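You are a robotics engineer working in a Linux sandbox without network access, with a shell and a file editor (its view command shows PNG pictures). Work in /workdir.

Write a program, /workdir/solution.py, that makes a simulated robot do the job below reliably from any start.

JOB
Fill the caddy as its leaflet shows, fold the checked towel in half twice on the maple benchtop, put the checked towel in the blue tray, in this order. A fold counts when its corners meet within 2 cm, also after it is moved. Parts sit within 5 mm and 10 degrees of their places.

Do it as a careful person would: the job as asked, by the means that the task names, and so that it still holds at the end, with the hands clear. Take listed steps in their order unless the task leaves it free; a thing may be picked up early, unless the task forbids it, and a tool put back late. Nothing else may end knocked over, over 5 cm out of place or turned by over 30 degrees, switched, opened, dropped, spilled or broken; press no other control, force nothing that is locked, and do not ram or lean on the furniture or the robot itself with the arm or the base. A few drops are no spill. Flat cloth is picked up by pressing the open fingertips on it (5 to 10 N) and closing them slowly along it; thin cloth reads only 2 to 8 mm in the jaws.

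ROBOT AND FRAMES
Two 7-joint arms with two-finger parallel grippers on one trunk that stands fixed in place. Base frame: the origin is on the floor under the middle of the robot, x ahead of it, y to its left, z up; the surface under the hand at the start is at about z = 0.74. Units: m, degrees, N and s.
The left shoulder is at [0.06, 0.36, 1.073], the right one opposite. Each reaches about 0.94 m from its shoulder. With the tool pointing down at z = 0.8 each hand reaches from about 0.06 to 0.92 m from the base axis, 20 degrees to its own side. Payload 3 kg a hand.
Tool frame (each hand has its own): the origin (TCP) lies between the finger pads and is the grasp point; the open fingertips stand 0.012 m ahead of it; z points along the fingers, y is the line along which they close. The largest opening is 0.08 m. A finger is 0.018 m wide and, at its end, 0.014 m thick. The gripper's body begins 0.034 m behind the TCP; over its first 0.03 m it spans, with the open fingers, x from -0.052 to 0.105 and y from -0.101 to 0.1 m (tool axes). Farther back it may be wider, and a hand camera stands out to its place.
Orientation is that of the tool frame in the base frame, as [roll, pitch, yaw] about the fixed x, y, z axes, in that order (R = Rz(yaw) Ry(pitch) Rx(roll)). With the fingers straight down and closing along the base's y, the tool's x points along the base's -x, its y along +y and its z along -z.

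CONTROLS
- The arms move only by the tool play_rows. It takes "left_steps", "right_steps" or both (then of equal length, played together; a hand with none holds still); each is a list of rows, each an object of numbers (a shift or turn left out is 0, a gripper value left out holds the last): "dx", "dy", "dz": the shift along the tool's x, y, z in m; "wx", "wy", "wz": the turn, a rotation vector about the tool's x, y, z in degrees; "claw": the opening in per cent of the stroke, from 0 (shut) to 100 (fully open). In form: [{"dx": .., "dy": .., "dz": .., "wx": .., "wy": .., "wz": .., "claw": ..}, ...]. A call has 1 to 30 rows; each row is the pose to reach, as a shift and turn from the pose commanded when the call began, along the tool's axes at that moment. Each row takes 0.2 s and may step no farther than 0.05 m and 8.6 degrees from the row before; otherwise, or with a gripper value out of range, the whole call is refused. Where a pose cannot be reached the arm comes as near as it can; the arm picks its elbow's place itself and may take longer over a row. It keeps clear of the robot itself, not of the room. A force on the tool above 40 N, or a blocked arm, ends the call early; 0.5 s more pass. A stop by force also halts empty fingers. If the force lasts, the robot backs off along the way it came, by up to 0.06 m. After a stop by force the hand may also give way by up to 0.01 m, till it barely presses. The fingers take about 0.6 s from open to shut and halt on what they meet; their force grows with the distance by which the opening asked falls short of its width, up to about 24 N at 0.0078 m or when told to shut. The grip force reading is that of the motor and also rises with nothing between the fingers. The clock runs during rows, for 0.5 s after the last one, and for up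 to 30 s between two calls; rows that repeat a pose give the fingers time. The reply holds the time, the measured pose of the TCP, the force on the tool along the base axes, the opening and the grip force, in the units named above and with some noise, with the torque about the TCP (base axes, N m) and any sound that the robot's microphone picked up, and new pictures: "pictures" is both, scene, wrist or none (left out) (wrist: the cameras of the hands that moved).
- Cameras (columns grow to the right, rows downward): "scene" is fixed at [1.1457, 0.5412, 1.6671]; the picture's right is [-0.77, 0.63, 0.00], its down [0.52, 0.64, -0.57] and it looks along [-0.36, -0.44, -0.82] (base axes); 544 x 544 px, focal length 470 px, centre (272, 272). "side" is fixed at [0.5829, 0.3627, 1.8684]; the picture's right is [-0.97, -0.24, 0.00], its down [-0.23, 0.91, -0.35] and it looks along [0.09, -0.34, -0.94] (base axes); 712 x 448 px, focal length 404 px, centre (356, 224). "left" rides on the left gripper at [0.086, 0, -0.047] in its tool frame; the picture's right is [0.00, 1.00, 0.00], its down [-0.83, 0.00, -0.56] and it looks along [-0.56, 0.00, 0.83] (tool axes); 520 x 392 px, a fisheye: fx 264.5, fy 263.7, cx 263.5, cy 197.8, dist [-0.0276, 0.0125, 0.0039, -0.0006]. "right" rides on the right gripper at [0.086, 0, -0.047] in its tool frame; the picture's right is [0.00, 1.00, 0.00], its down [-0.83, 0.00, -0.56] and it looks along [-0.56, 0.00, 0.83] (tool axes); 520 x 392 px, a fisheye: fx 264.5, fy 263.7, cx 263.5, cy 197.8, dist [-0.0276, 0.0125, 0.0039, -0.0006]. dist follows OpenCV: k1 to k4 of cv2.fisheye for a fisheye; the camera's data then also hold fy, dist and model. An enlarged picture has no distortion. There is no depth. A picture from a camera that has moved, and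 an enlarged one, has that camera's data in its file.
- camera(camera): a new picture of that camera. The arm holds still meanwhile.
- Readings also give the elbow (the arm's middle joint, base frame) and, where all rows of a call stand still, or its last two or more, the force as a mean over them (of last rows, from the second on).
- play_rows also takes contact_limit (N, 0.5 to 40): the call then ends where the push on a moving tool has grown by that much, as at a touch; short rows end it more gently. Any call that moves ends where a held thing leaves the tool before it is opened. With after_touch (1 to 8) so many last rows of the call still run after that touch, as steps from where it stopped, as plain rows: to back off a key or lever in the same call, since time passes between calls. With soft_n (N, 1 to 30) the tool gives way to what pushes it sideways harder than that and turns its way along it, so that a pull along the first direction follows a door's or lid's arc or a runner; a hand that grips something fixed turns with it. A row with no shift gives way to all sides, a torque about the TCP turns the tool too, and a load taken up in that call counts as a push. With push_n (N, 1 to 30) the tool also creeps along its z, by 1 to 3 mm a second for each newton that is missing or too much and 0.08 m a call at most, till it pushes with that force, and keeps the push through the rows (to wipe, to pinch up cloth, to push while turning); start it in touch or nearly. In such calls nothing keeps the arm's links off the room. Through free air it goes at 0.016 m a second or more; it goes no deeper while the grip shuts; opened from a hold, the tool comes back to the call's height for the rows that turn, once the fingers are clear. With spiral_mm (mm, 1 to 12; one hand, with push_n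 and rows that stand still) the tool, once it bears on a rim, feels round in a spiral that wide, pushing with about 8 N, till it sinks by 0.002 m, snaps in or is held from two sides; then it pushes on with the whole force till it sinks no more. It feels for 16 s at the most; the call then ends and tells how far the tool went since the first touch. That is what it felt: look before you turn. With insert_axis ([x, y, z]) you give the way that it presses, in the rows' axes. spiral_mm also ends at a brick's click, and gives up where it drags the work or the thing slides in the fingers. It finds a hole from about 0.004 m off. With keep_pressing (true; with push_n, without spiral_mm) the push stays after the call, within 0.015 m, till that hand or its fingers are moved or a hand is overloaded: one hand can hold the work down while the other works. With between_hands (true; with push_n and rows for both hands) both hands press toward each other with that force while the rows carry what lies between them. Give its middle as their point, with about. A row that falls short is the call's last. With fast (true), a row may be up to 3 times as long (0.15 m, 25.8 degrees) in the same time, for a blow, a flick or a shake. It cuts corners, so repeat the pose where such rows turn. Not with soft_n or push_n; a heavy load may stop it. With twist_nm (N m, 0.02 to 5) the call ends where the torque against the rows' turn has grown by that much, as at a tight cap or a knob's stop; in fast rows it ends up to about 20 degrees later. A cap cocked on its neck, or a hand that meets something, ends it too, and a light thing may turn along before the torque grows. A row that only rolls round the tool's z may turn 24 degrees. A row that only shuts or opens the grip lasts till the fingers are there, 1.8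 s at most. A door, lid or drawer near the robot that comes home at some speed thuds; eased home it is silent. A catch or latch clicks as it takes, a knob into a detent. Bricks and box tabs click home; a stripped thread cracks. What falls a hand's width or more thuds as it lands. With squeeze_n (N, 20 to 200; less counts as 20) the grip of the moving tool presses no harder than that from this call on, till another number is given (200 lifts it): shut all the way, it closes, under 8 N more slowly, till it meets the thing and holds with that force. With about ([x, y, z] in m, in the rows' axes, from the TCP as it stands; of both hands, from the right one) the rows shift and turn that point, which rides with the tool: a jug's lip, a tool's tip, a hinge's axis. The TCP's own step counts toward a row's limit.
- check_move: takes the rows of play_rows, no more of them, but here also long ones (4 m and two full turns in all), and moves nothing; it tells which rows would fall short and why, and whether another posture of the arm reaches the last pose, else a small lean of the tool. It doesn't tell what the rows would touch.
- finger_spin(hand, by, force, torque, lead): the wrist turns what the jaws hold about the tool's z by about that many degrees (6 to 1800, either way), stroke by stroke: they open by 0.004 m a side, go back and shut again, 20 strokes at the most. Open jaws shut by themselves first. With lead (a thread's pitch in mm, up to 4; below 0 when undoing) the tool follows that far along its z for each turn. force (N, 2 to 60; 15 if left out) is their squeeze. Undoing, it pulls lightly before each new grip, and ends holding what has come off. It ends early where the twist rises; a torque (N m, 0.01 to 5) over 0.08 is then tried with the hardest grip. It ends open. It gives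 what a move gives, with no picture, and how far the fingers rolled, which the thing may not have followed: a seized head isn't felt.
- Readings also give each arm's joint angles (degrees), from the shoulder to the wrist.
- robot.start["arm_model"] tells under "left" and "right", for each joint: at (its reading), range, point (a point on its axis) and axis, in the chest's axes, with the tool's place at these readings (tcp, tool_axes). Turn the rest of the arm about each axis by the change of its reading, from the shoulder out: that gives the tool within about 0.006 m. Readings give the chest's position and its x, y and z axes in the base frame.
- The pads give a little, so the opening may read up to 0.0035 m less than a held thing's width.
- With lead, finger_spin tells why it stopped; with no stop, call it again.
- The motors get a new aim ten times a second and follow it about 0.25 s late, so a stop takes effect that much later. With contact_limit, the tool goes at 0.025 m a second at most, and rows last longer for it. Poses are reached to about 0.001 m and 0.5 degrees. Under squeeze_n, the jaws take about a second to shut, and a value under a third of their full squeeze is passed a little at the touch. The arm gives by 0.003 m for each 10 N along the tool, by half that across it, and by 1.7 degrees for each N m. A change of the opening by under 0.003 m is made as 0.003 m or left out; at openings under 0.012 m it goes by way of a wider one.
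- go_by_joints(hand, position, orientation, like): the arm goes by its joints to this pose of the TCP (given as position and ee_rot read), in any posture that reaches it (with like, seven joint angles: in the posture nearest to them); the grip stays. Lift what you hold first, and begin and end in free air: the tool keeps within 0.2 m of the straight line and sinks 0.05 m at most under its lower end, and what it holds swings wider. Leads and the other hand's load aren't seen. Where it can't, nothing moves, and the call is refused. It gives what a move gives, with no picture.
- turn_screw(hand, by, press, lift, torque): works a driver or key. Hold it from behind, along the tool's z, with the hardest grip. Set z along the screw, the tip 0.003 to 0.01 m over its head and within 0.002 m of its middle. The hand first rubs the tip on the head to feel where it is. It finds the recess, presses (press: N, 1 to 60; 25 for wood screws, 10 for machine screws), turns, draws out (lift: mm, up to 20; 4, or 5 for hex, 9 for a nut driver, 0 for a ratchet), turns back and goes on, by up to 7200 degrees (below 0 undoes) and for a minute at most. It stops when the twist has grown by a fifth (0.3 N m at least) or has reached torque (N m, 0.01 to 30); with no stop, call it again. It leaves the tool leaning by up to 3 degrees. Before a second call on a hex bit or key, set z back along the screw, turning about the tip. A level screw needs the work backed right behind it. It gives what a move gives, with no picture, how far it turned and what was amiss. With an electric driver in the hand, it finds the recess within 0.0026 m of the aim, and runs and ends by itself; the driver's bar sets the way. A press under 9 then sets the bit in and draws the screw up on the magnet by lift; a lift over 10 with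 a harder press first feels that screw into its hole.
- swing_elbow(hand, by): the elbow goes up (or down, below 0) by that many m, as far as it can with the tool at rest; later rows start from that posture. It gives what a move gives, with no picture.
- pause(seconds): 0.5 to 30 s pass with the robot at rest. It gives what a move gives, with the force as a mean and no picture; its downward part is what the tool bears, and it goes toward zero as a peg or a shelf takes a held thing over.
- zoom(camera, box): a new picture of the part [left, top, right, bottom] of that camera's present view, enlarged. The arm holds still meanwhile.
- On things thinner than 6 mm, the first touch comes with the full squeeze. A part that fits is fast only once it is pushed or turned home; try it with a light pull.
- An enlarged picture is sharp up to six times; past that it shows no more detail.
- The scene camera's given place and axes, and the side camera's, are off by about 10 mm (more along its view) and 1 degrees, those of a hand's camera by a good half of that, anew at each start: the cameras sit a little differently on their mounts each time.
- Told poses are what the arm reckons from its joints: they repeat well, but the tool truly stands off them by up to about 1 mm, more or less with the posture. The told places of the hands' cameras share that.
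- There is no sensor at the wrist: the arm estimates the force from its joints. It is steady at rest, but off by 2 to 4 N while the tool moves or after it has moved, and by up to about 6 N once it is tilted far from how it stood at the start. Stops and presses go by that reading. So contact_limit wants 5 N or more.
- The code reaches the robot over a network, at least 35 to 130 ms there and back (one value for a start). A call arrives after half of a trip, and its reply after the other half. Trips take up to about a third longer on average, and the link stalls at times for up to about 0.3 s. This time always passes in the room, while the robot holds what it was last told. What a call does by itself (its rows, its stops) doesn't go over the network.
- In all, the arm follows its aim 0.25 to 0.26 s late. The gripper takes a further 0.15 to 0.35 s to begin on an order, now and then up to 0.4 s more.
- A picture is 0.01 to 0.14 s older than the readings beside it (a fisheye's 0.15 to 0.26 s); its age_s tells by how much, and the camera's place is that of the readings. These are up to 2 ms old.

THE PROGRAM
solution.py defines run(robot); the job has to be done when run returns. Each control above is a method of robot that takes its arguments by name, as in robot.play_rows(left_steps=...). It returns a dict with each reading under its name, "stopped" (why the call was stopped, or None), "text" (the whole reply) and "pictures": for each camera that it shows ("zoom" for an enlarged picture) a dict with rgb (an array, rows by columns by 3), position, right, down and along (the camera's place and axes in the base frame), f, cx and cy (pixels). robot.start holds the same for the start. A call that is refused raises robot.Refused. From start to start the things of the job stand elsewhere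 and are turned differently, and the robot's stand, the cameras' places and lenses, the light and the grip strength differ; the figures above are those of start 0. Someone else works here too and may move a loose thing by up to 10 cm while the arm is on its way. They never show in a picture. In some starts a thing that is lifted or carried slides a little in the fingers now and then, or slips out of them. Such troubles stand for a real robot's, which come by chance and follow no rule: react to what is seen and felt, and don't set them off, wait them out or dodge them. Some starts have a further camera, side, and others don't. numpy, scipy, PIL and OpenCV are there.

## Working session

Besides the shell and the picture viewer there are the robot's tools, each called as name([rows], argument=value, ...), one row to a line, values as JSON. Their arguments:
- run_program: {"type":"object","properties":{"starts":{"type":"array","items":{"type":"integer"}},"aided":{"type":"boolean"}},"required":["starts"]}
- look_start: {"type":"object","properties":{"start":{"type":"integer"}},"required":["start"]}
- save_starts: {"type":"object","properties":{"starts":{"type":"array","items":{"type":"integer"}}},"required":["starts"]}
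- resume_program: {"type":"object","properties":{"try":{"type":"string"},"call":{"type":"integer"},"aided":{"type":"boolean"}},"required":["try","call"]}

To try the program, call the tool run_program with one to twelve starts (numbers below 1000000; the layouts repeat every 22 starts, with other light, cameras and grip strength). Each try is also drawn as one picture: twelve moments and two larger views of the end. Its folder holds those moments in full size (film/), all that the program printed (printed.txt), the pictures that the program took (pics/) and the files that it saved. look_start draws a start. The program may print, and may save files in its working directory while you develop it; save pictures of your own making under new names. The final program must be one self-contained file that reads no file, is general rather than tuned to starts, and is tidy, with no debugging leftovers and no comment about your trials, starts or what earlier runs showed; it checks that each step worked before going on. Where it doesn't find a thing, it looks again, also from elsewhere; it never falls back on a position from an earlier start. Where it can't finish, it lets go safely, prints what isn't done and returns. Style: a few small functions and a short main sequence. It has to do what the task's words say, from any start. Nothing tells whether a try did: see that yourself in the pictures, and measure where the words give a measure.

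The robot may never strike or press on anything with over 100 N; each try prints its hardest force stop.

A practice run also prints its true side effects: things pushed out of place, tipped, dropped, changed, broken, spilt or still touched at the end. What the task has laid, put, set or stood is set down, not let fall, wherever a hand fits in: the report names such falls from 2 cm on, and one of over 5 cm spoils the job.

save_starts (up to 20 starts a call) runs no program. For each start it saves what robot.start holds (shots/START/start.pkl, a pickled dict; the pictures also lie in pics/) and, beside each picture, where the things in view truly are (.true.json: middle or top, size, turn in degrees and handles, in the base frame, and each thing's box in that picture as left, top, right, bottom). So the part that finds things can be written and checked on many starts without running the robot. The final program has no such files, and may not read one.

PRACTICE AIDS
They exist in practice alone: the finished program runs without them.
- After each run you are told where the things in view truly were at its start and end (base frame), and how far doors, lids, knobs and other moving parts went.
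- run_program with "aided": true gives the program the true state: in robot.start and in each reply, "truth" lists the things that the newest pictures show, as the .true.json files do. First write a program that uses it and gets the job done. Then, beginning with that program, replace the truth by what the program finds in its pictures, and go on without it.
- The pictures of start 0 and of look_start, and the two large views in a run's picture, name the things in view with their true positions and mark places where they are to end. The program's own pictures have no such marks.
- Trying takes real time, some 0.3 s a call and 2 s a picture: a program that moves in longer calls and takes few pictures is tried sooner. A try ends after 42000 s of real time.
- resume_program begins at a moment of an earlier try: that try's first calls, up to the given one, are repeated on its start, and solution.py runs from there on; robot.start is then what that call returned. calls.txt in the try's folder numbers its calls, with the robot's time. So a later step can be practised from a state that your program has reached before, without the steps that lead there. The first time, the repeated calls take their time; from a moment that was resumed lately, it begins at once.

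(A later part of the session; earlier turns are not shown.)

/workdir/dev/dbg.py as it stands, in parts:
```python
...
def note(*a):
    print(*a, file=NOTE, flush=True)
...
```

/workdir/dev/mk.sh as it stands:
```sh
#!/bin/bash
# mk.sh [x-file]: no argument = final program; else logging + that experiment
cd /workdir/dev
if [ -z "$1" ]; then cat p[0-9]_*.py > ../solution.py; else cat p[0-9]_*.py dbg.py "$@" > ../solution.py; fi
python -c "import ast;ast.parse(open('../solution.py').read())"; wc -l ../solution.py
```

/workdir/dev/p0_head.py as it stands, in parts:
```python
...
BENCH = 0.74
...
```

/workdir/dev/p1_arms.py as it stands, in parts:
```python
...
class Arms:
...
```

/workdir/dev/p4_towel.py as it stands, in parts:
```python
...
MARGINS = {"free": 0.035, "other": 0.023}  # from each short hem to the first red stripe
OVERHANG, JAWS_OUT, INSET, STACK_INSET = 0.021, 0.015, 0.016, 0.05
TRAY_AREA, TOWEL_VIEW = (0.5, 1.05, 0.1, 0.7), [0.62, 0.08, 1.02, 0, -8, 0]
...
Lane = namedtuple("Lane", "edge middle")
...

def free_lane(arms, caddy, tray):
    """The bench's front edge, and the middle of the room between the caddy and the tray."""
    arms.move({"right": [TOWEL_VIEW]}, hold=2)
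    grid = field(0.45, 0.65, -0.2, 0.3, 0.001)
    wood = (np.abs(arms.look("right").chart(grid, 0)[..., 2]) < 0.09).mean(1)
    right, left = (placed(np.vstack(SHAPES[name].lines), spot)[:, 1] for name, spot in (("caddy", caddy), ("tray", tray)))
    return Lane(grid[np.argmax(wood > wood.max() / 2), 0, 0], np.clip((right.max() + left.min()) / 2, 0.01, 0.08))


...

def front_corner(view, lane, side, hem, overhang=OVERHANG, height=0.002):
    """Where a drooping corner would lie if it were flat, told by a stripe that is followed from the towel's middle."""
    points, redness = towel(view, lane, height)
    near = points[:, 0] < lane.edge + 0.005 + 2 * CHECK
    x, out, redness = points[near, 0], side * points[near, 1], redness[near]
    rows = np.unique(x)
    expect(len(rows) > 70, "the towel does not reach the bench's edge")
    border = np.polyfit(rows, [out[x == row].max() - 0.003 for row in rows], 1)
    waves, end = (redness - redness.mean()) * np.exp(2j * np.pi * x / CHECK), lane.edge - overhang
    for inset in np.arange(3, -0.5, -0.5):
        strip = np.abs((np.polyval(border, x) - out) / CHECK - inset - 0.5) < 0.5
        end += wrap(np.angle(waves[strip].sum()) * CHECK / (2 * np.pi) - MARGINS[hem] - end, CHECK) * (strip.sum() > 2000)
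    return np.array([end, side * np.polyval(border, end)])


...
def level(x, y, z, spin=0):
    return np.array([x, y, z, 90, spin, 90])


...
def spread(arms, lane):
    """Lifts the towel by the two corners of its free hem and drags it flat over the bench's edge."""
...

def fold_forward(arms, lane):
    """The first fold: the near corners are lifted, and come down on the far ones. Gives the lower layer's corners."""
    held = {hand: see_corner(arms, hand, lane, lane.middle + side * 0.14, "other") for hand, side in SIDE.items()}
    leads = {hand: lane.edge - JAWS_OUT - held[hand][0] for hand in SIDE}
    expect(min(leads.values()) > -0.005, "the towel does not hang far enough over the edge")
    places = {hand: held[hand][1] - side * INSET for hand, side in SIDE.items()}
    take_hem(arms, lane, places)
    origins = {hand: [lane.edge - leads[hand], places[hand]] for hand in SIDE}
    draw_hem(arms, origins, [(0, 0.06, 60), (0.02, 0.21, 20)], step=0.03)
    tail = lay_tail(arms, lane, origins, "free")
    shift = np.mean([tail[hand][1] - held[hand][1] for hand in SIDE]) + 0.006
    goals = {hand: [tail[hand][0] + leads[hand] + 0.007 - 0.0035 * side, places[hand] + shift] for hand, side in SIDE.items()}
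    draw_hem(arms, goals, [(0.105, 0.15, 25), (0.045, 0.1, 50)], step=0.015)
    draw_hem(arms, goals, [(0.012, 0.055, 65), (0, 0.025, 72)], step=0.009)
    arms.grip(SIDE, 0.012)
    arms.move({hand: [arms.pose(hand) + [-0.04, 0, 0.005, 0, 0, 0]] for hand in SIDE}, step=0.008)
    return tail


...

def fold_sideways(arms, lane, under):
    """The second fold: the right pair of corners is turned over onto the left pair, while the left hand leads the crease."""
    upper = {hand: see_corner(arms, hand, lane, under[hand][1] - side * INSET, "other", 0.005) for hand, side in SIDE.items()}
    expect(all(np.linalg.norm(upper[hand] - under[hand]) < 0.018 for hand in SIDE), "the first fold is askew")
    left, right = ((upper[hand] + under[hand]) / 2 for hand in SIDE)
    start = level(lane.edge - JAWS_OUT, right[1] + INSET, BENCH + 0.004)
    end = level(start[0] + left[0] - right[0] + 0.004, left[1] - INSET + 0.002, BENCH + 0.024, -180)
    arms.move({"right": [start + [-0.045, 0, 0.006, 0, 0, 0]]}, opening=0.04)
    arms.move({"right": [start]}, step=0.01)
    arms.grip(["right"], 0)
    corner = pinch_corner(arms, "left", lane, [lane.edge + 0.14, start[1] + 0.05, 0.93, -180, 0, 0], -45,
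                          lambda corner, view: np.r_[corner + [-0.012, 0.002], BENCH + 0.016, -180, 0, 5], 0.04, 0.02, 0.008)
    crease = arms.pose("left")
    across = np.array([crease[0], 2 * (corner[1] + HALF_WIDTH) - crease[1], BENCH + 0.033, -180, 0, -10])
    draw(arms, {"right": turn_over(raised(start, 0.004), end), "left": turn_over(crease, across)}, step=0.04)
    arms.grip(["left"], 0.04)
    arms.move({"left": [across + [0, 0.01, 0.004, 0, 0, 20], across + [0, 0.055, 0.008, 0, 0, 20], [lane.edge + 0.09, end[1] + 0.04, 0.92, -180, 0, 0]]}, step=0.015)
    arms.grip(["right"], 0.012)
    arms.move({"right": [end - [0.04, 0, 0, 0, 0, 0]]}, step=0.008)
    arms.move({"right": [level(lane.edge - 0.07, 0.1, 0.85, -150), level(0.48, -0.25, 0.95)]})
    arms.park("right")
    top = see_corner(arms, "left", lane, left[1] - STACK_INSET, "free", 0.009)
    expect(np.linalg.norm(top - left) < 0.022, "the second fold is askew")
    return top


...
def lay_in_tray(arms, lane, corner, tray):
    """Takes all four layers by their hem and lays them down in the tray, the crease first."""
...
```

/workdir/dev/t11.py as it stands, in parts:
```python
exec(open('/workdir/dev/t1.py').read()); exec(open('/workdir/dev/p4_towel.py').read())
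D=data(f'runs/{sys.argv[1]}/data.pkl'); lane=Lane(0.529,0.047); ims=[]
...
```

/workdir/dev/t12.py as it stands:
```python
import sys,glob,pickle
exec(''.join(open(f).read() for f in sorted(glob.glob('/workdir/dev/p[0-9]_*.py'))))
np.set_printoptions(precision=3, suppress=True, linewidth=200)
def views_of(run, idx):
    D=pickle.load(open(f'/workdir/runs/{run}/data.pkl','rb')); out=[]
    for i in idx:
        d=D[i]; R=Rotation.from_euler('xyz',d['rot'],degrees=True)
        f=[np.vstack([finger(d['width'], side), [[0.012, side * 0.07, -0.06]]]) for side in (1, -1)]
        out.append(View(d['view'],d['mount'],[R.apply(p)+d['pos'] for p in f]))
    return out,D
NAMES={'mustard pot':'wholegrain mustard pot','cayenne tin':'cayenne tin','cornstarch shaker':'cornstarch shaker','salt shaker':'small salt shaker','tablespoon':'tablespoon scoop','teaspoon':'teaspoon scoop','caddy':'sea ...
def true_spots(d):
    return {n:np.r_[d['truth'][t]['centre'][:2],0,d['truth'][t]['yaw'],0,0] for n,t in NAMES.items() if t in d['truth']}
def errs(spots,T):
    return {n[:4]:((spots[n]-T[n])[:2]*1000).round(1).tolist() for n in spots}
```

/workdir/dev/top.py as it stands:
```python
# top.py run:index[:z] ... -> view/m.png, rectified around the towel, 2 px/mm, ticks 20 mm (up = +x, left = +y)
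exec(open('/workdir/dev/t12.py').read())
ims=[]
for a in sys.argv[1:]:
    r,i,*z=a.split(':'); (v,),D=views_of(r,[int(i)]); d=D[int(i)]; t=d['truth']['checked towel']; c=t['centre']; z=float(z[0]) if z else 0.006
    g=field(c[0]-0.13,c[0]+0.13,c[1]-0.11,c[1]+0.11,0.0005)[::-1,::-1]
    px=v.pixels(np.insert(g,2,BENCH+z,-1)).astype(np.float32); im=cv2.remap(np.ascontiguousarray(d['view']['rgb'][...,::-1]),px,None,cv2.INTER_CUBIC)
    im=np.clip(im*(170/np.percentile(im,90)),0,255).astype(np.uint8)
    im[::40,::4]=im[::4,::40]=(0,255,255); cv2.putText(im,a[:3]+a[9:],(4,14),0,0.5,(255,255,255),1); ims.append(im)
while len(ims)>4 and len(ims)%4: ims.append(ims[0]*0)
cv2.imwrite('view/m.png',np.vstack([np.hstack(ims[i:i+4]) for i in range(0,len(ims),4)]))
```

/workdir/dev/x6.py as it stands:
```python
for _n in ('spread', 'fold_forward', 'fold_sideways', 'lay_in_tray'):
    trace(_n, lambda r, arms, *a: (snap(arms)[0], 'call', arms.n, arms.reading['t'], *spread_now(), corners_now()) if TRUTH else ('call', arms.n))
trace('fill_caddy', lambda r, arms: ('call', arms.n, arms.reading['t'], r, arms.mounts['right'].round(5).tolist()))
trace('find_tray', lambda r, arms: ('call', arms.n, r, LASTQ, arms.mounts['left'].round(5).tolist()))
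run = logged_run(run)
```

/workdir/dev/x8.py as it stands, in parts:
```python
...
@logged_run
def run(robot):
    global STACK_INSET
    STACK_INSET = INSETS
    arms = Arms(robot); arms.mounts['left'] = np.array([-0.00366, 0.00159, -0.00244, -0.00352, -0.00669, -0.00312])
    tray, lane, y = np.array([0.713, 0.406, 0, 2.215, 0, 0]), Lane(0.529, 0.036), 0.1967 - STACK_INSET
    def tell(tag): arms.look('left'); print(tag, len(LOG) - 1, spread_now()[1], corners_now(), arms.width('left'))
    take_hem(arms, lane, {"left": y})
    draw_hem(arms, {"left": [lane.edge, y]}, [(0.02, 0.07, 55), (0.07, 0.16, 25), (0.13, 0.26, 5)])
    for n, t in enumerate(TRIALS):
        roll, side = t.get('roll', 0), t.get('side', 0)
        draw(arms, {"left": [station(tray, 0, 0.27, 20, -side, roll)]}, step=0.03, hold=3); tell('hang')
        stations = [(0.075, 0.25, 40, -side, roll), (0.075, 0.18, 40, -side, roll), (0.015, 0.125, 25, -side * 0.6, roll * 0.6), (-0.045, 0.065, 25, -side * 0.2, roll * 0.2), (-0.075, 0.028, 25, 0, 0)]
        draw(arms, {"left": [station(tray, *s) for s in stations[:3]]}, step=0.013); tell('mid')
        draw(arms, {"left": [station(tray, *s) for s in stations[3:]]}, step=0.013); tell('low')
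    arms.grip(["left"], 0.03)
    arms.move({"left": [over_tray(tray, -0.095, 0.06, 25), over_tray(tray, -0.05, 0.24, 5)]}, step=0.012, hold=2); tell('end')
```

View /workdir/view/m.png

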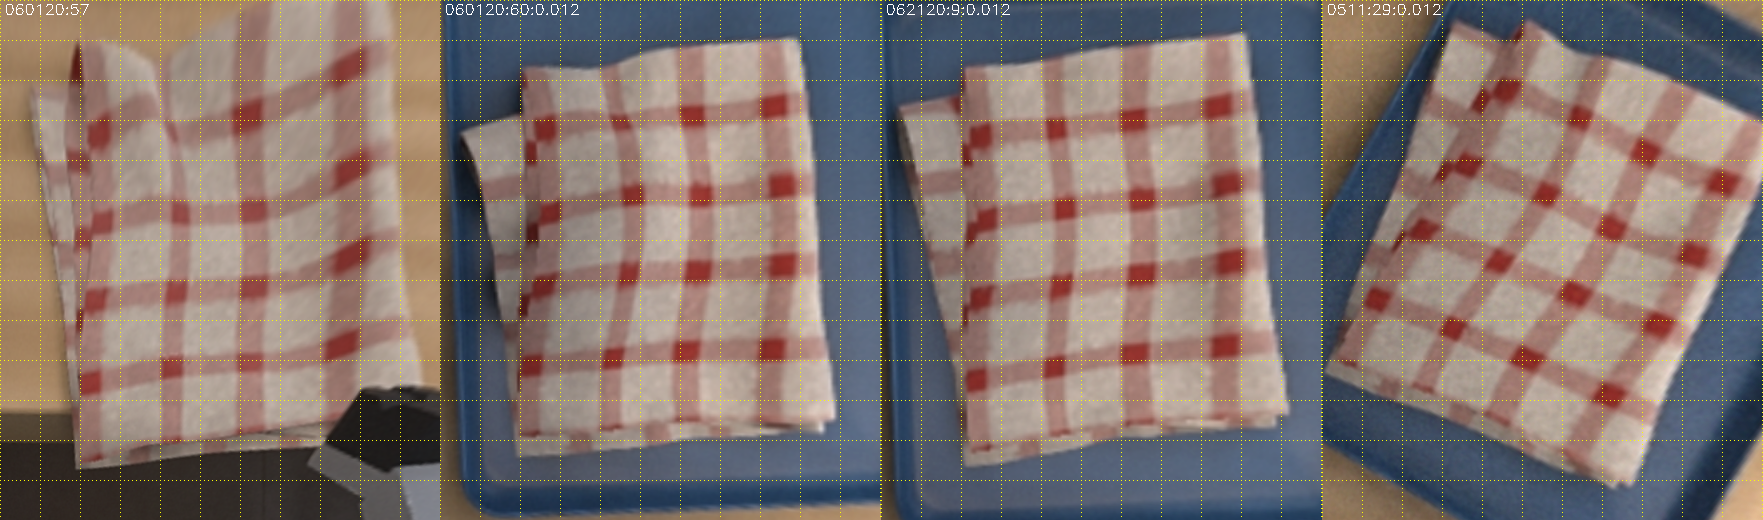

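```bash
cd /workdir
cat > dev/res.py <<'E'
# res.py RUN STAGE [extra x-file]: harness that goes on from a stage (0 spread, 1 fold 1, 2 fold 2, 3 tray) of a logged run
import sys,re,subprocess
L=open(f'/workdir/runs/{sys.argv[1]}/note.txt').read().split('\n'); stage=int(sys.argv[2])
def at(key): return next((i for i,l in enumerate(L) if l.strip().startswith(key)),None)
def vecs(l): return [[float(x) for x in v.replace(',',' ').split()] for v in re.findall(r'\[([^\[\]]*)\]',l)]
caddy,right=vecs(L[at('fill_caddy call')]); tray,left=vecs(L[at('find_tray call')]); lane=vecs(L[at('free_lane')])[0]
def fronts(key,n): return [[x/1000 for x in vecs(l)[0]] for l in L[:at(key)] if l.strip().startswith('front_corner')][-n:] if at(key) else [None]*n
u=fronts('fold_forward',2); c=fronts('fold_sideways',1)[0]
open('/workdir/dev/xr.py','w').write(f'''
def run(robot):
    arms = Arms(robot); arms.mounts = dict(left=np.array({left}), right=np.array({right}))
    tray, lane, under, corner = np.array({tray}), Lane(*{lane}), dict(left=np.array({u[0]}), right=np.array({u[1]})), np.array({c})
    try:
        if {stage} <= 0: spread(arms, lane)
        if {stage} <= 1: under = fold_forward(arms, lane)
        if {stage} <= 2: corner = fold_sideways(arms, lane, under)
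        lay_in_tray(arms, lane, corner, tray)
    except Mishap as m: print('FAILED', m)
''')
subprocess.run(['/workdir/dev/mk.sh','xr.py',*sys.argv[3:],'x6.py'])
for l in L:
    if ' call ' in l: print(l[:40])
E
python - <<'E'
s=open('dev/p4_towel.py').read()
s=s.replace('0.021, 0.015, 0.016, 0.05','0.021, 0.015, 0.016, 0.025')
s=s.replace('end = level(start[0] + left[0] - right[0] + 0.004, left[1] - INSET + 0.002, BENCH + 0.024, -180)','end = level(start[0] + left[0] - right[0] - 0.01, left[1] - INSET + 0.006, BENCH + 0.024, -180)')
s=s.replace('across = np.array([crease[0], 2 *','across = np.array([crease[0] + end[0] - start[0], 2 *')
open('dev/p4_towel.py','w').write(s)
E
python dev/res.py 060_start120 2
```

```text
1021 ../solution.py
   fill_caddy call 104 210.5 [  0.854  -
   find_tray call 113 [0.713 0.406 0.   
   spread 45 call 145 298.1 pairs [255, 
   fold_forward 52 call 165 337.2 pairs 
   fold_sideways 58 call 191 398.6 pairs
   lay_in_tray 61 call 203 426.2 pairs [
```

resume_program(try="060_start120", call=165, aided=true)

```text
start 120: the program ran to its end; ended at 424 s after 38 calls; force stops 0; side effects: none; picture: runs/063_start120/film.png
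truly, at the start (base frame, m): seasoning caddy middle [0.854, -0.351, 0.753], turned -99.0 degrees; wholegrain mustard pot middle [0.697, -0.291, 0.778], turned -103.0 degrees; cayenne tin middle [0.721, -0.172, 0.779], turned -51.0 degrees; cornstarch shaker middle [0.711, -0.374, 0.783], turned -102.0 degrees; small salt shaker middle [0.793, -0.12, 0.774], turned -110.0 degrees; tablespoon scoop middle [0.61, -0.28, 0.75], turned -79.0 degrees; teaspoon scoop middle [0.629, -0.079, 0.748], turned -57.0 degrees; checked towel middle [0.767, 0.066, 0.745], its own corners [[0.588, 0.21, 0.744], [0.809, 0.107, 0.763], [0.916, -0.11, 0.741], [0.9, 0.207, 0.741]], 65% lying open; maple benchtop top [0.93, 0.0, 0.74], turned -90.0 degrees; linen tray top [0.713, 0.406, 0.744], turned -87.0 degrees; blue tray middle [0.713, 0.406, 0.75], turned -87.0 degrees
truly, at the end (base frame, m): seasoning caddy middle [0.854, -0.351, 0.753], turned -99.0 degrees; wholegrain mustard pot middle [0.897, -0.266, 0.784], turned -81.0 degrees; cayenne tin middle [0.886, -0.33, 0.785], turned 81.0 degrees; cornstarch shaker middle [0.878, -0.391, 0.789], turned -102.0 degrees; small salt shaker middle [0.868, -0.454, 0.78], turned -108.0 degrees; tablespoon scoop middle [0.825, -0.281, 0.756], turned -98.0 degrees; teaspoon scoop middle [0.805, -0.405, 0.754], turned -98.0 degrees; checked towel middle [0.71, 0.433, 0.753], its own corners [[0.604, 0.477, 0.747], [0.608, 0.471, 0.747], [0.61, 0.48, 0.745], [0.613, 0.472, 0.745]], 22% lying open; maple benchtop top [0.93, 0.0, 0.74], turned -90.0 degrees; linen tray top [0.712, 0.406, 0.744], turned -87.0 degrees; blue tray middle [0.712, 0.406, 0.75], turned -87.0 degrees
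real 883 sim 423.5
```

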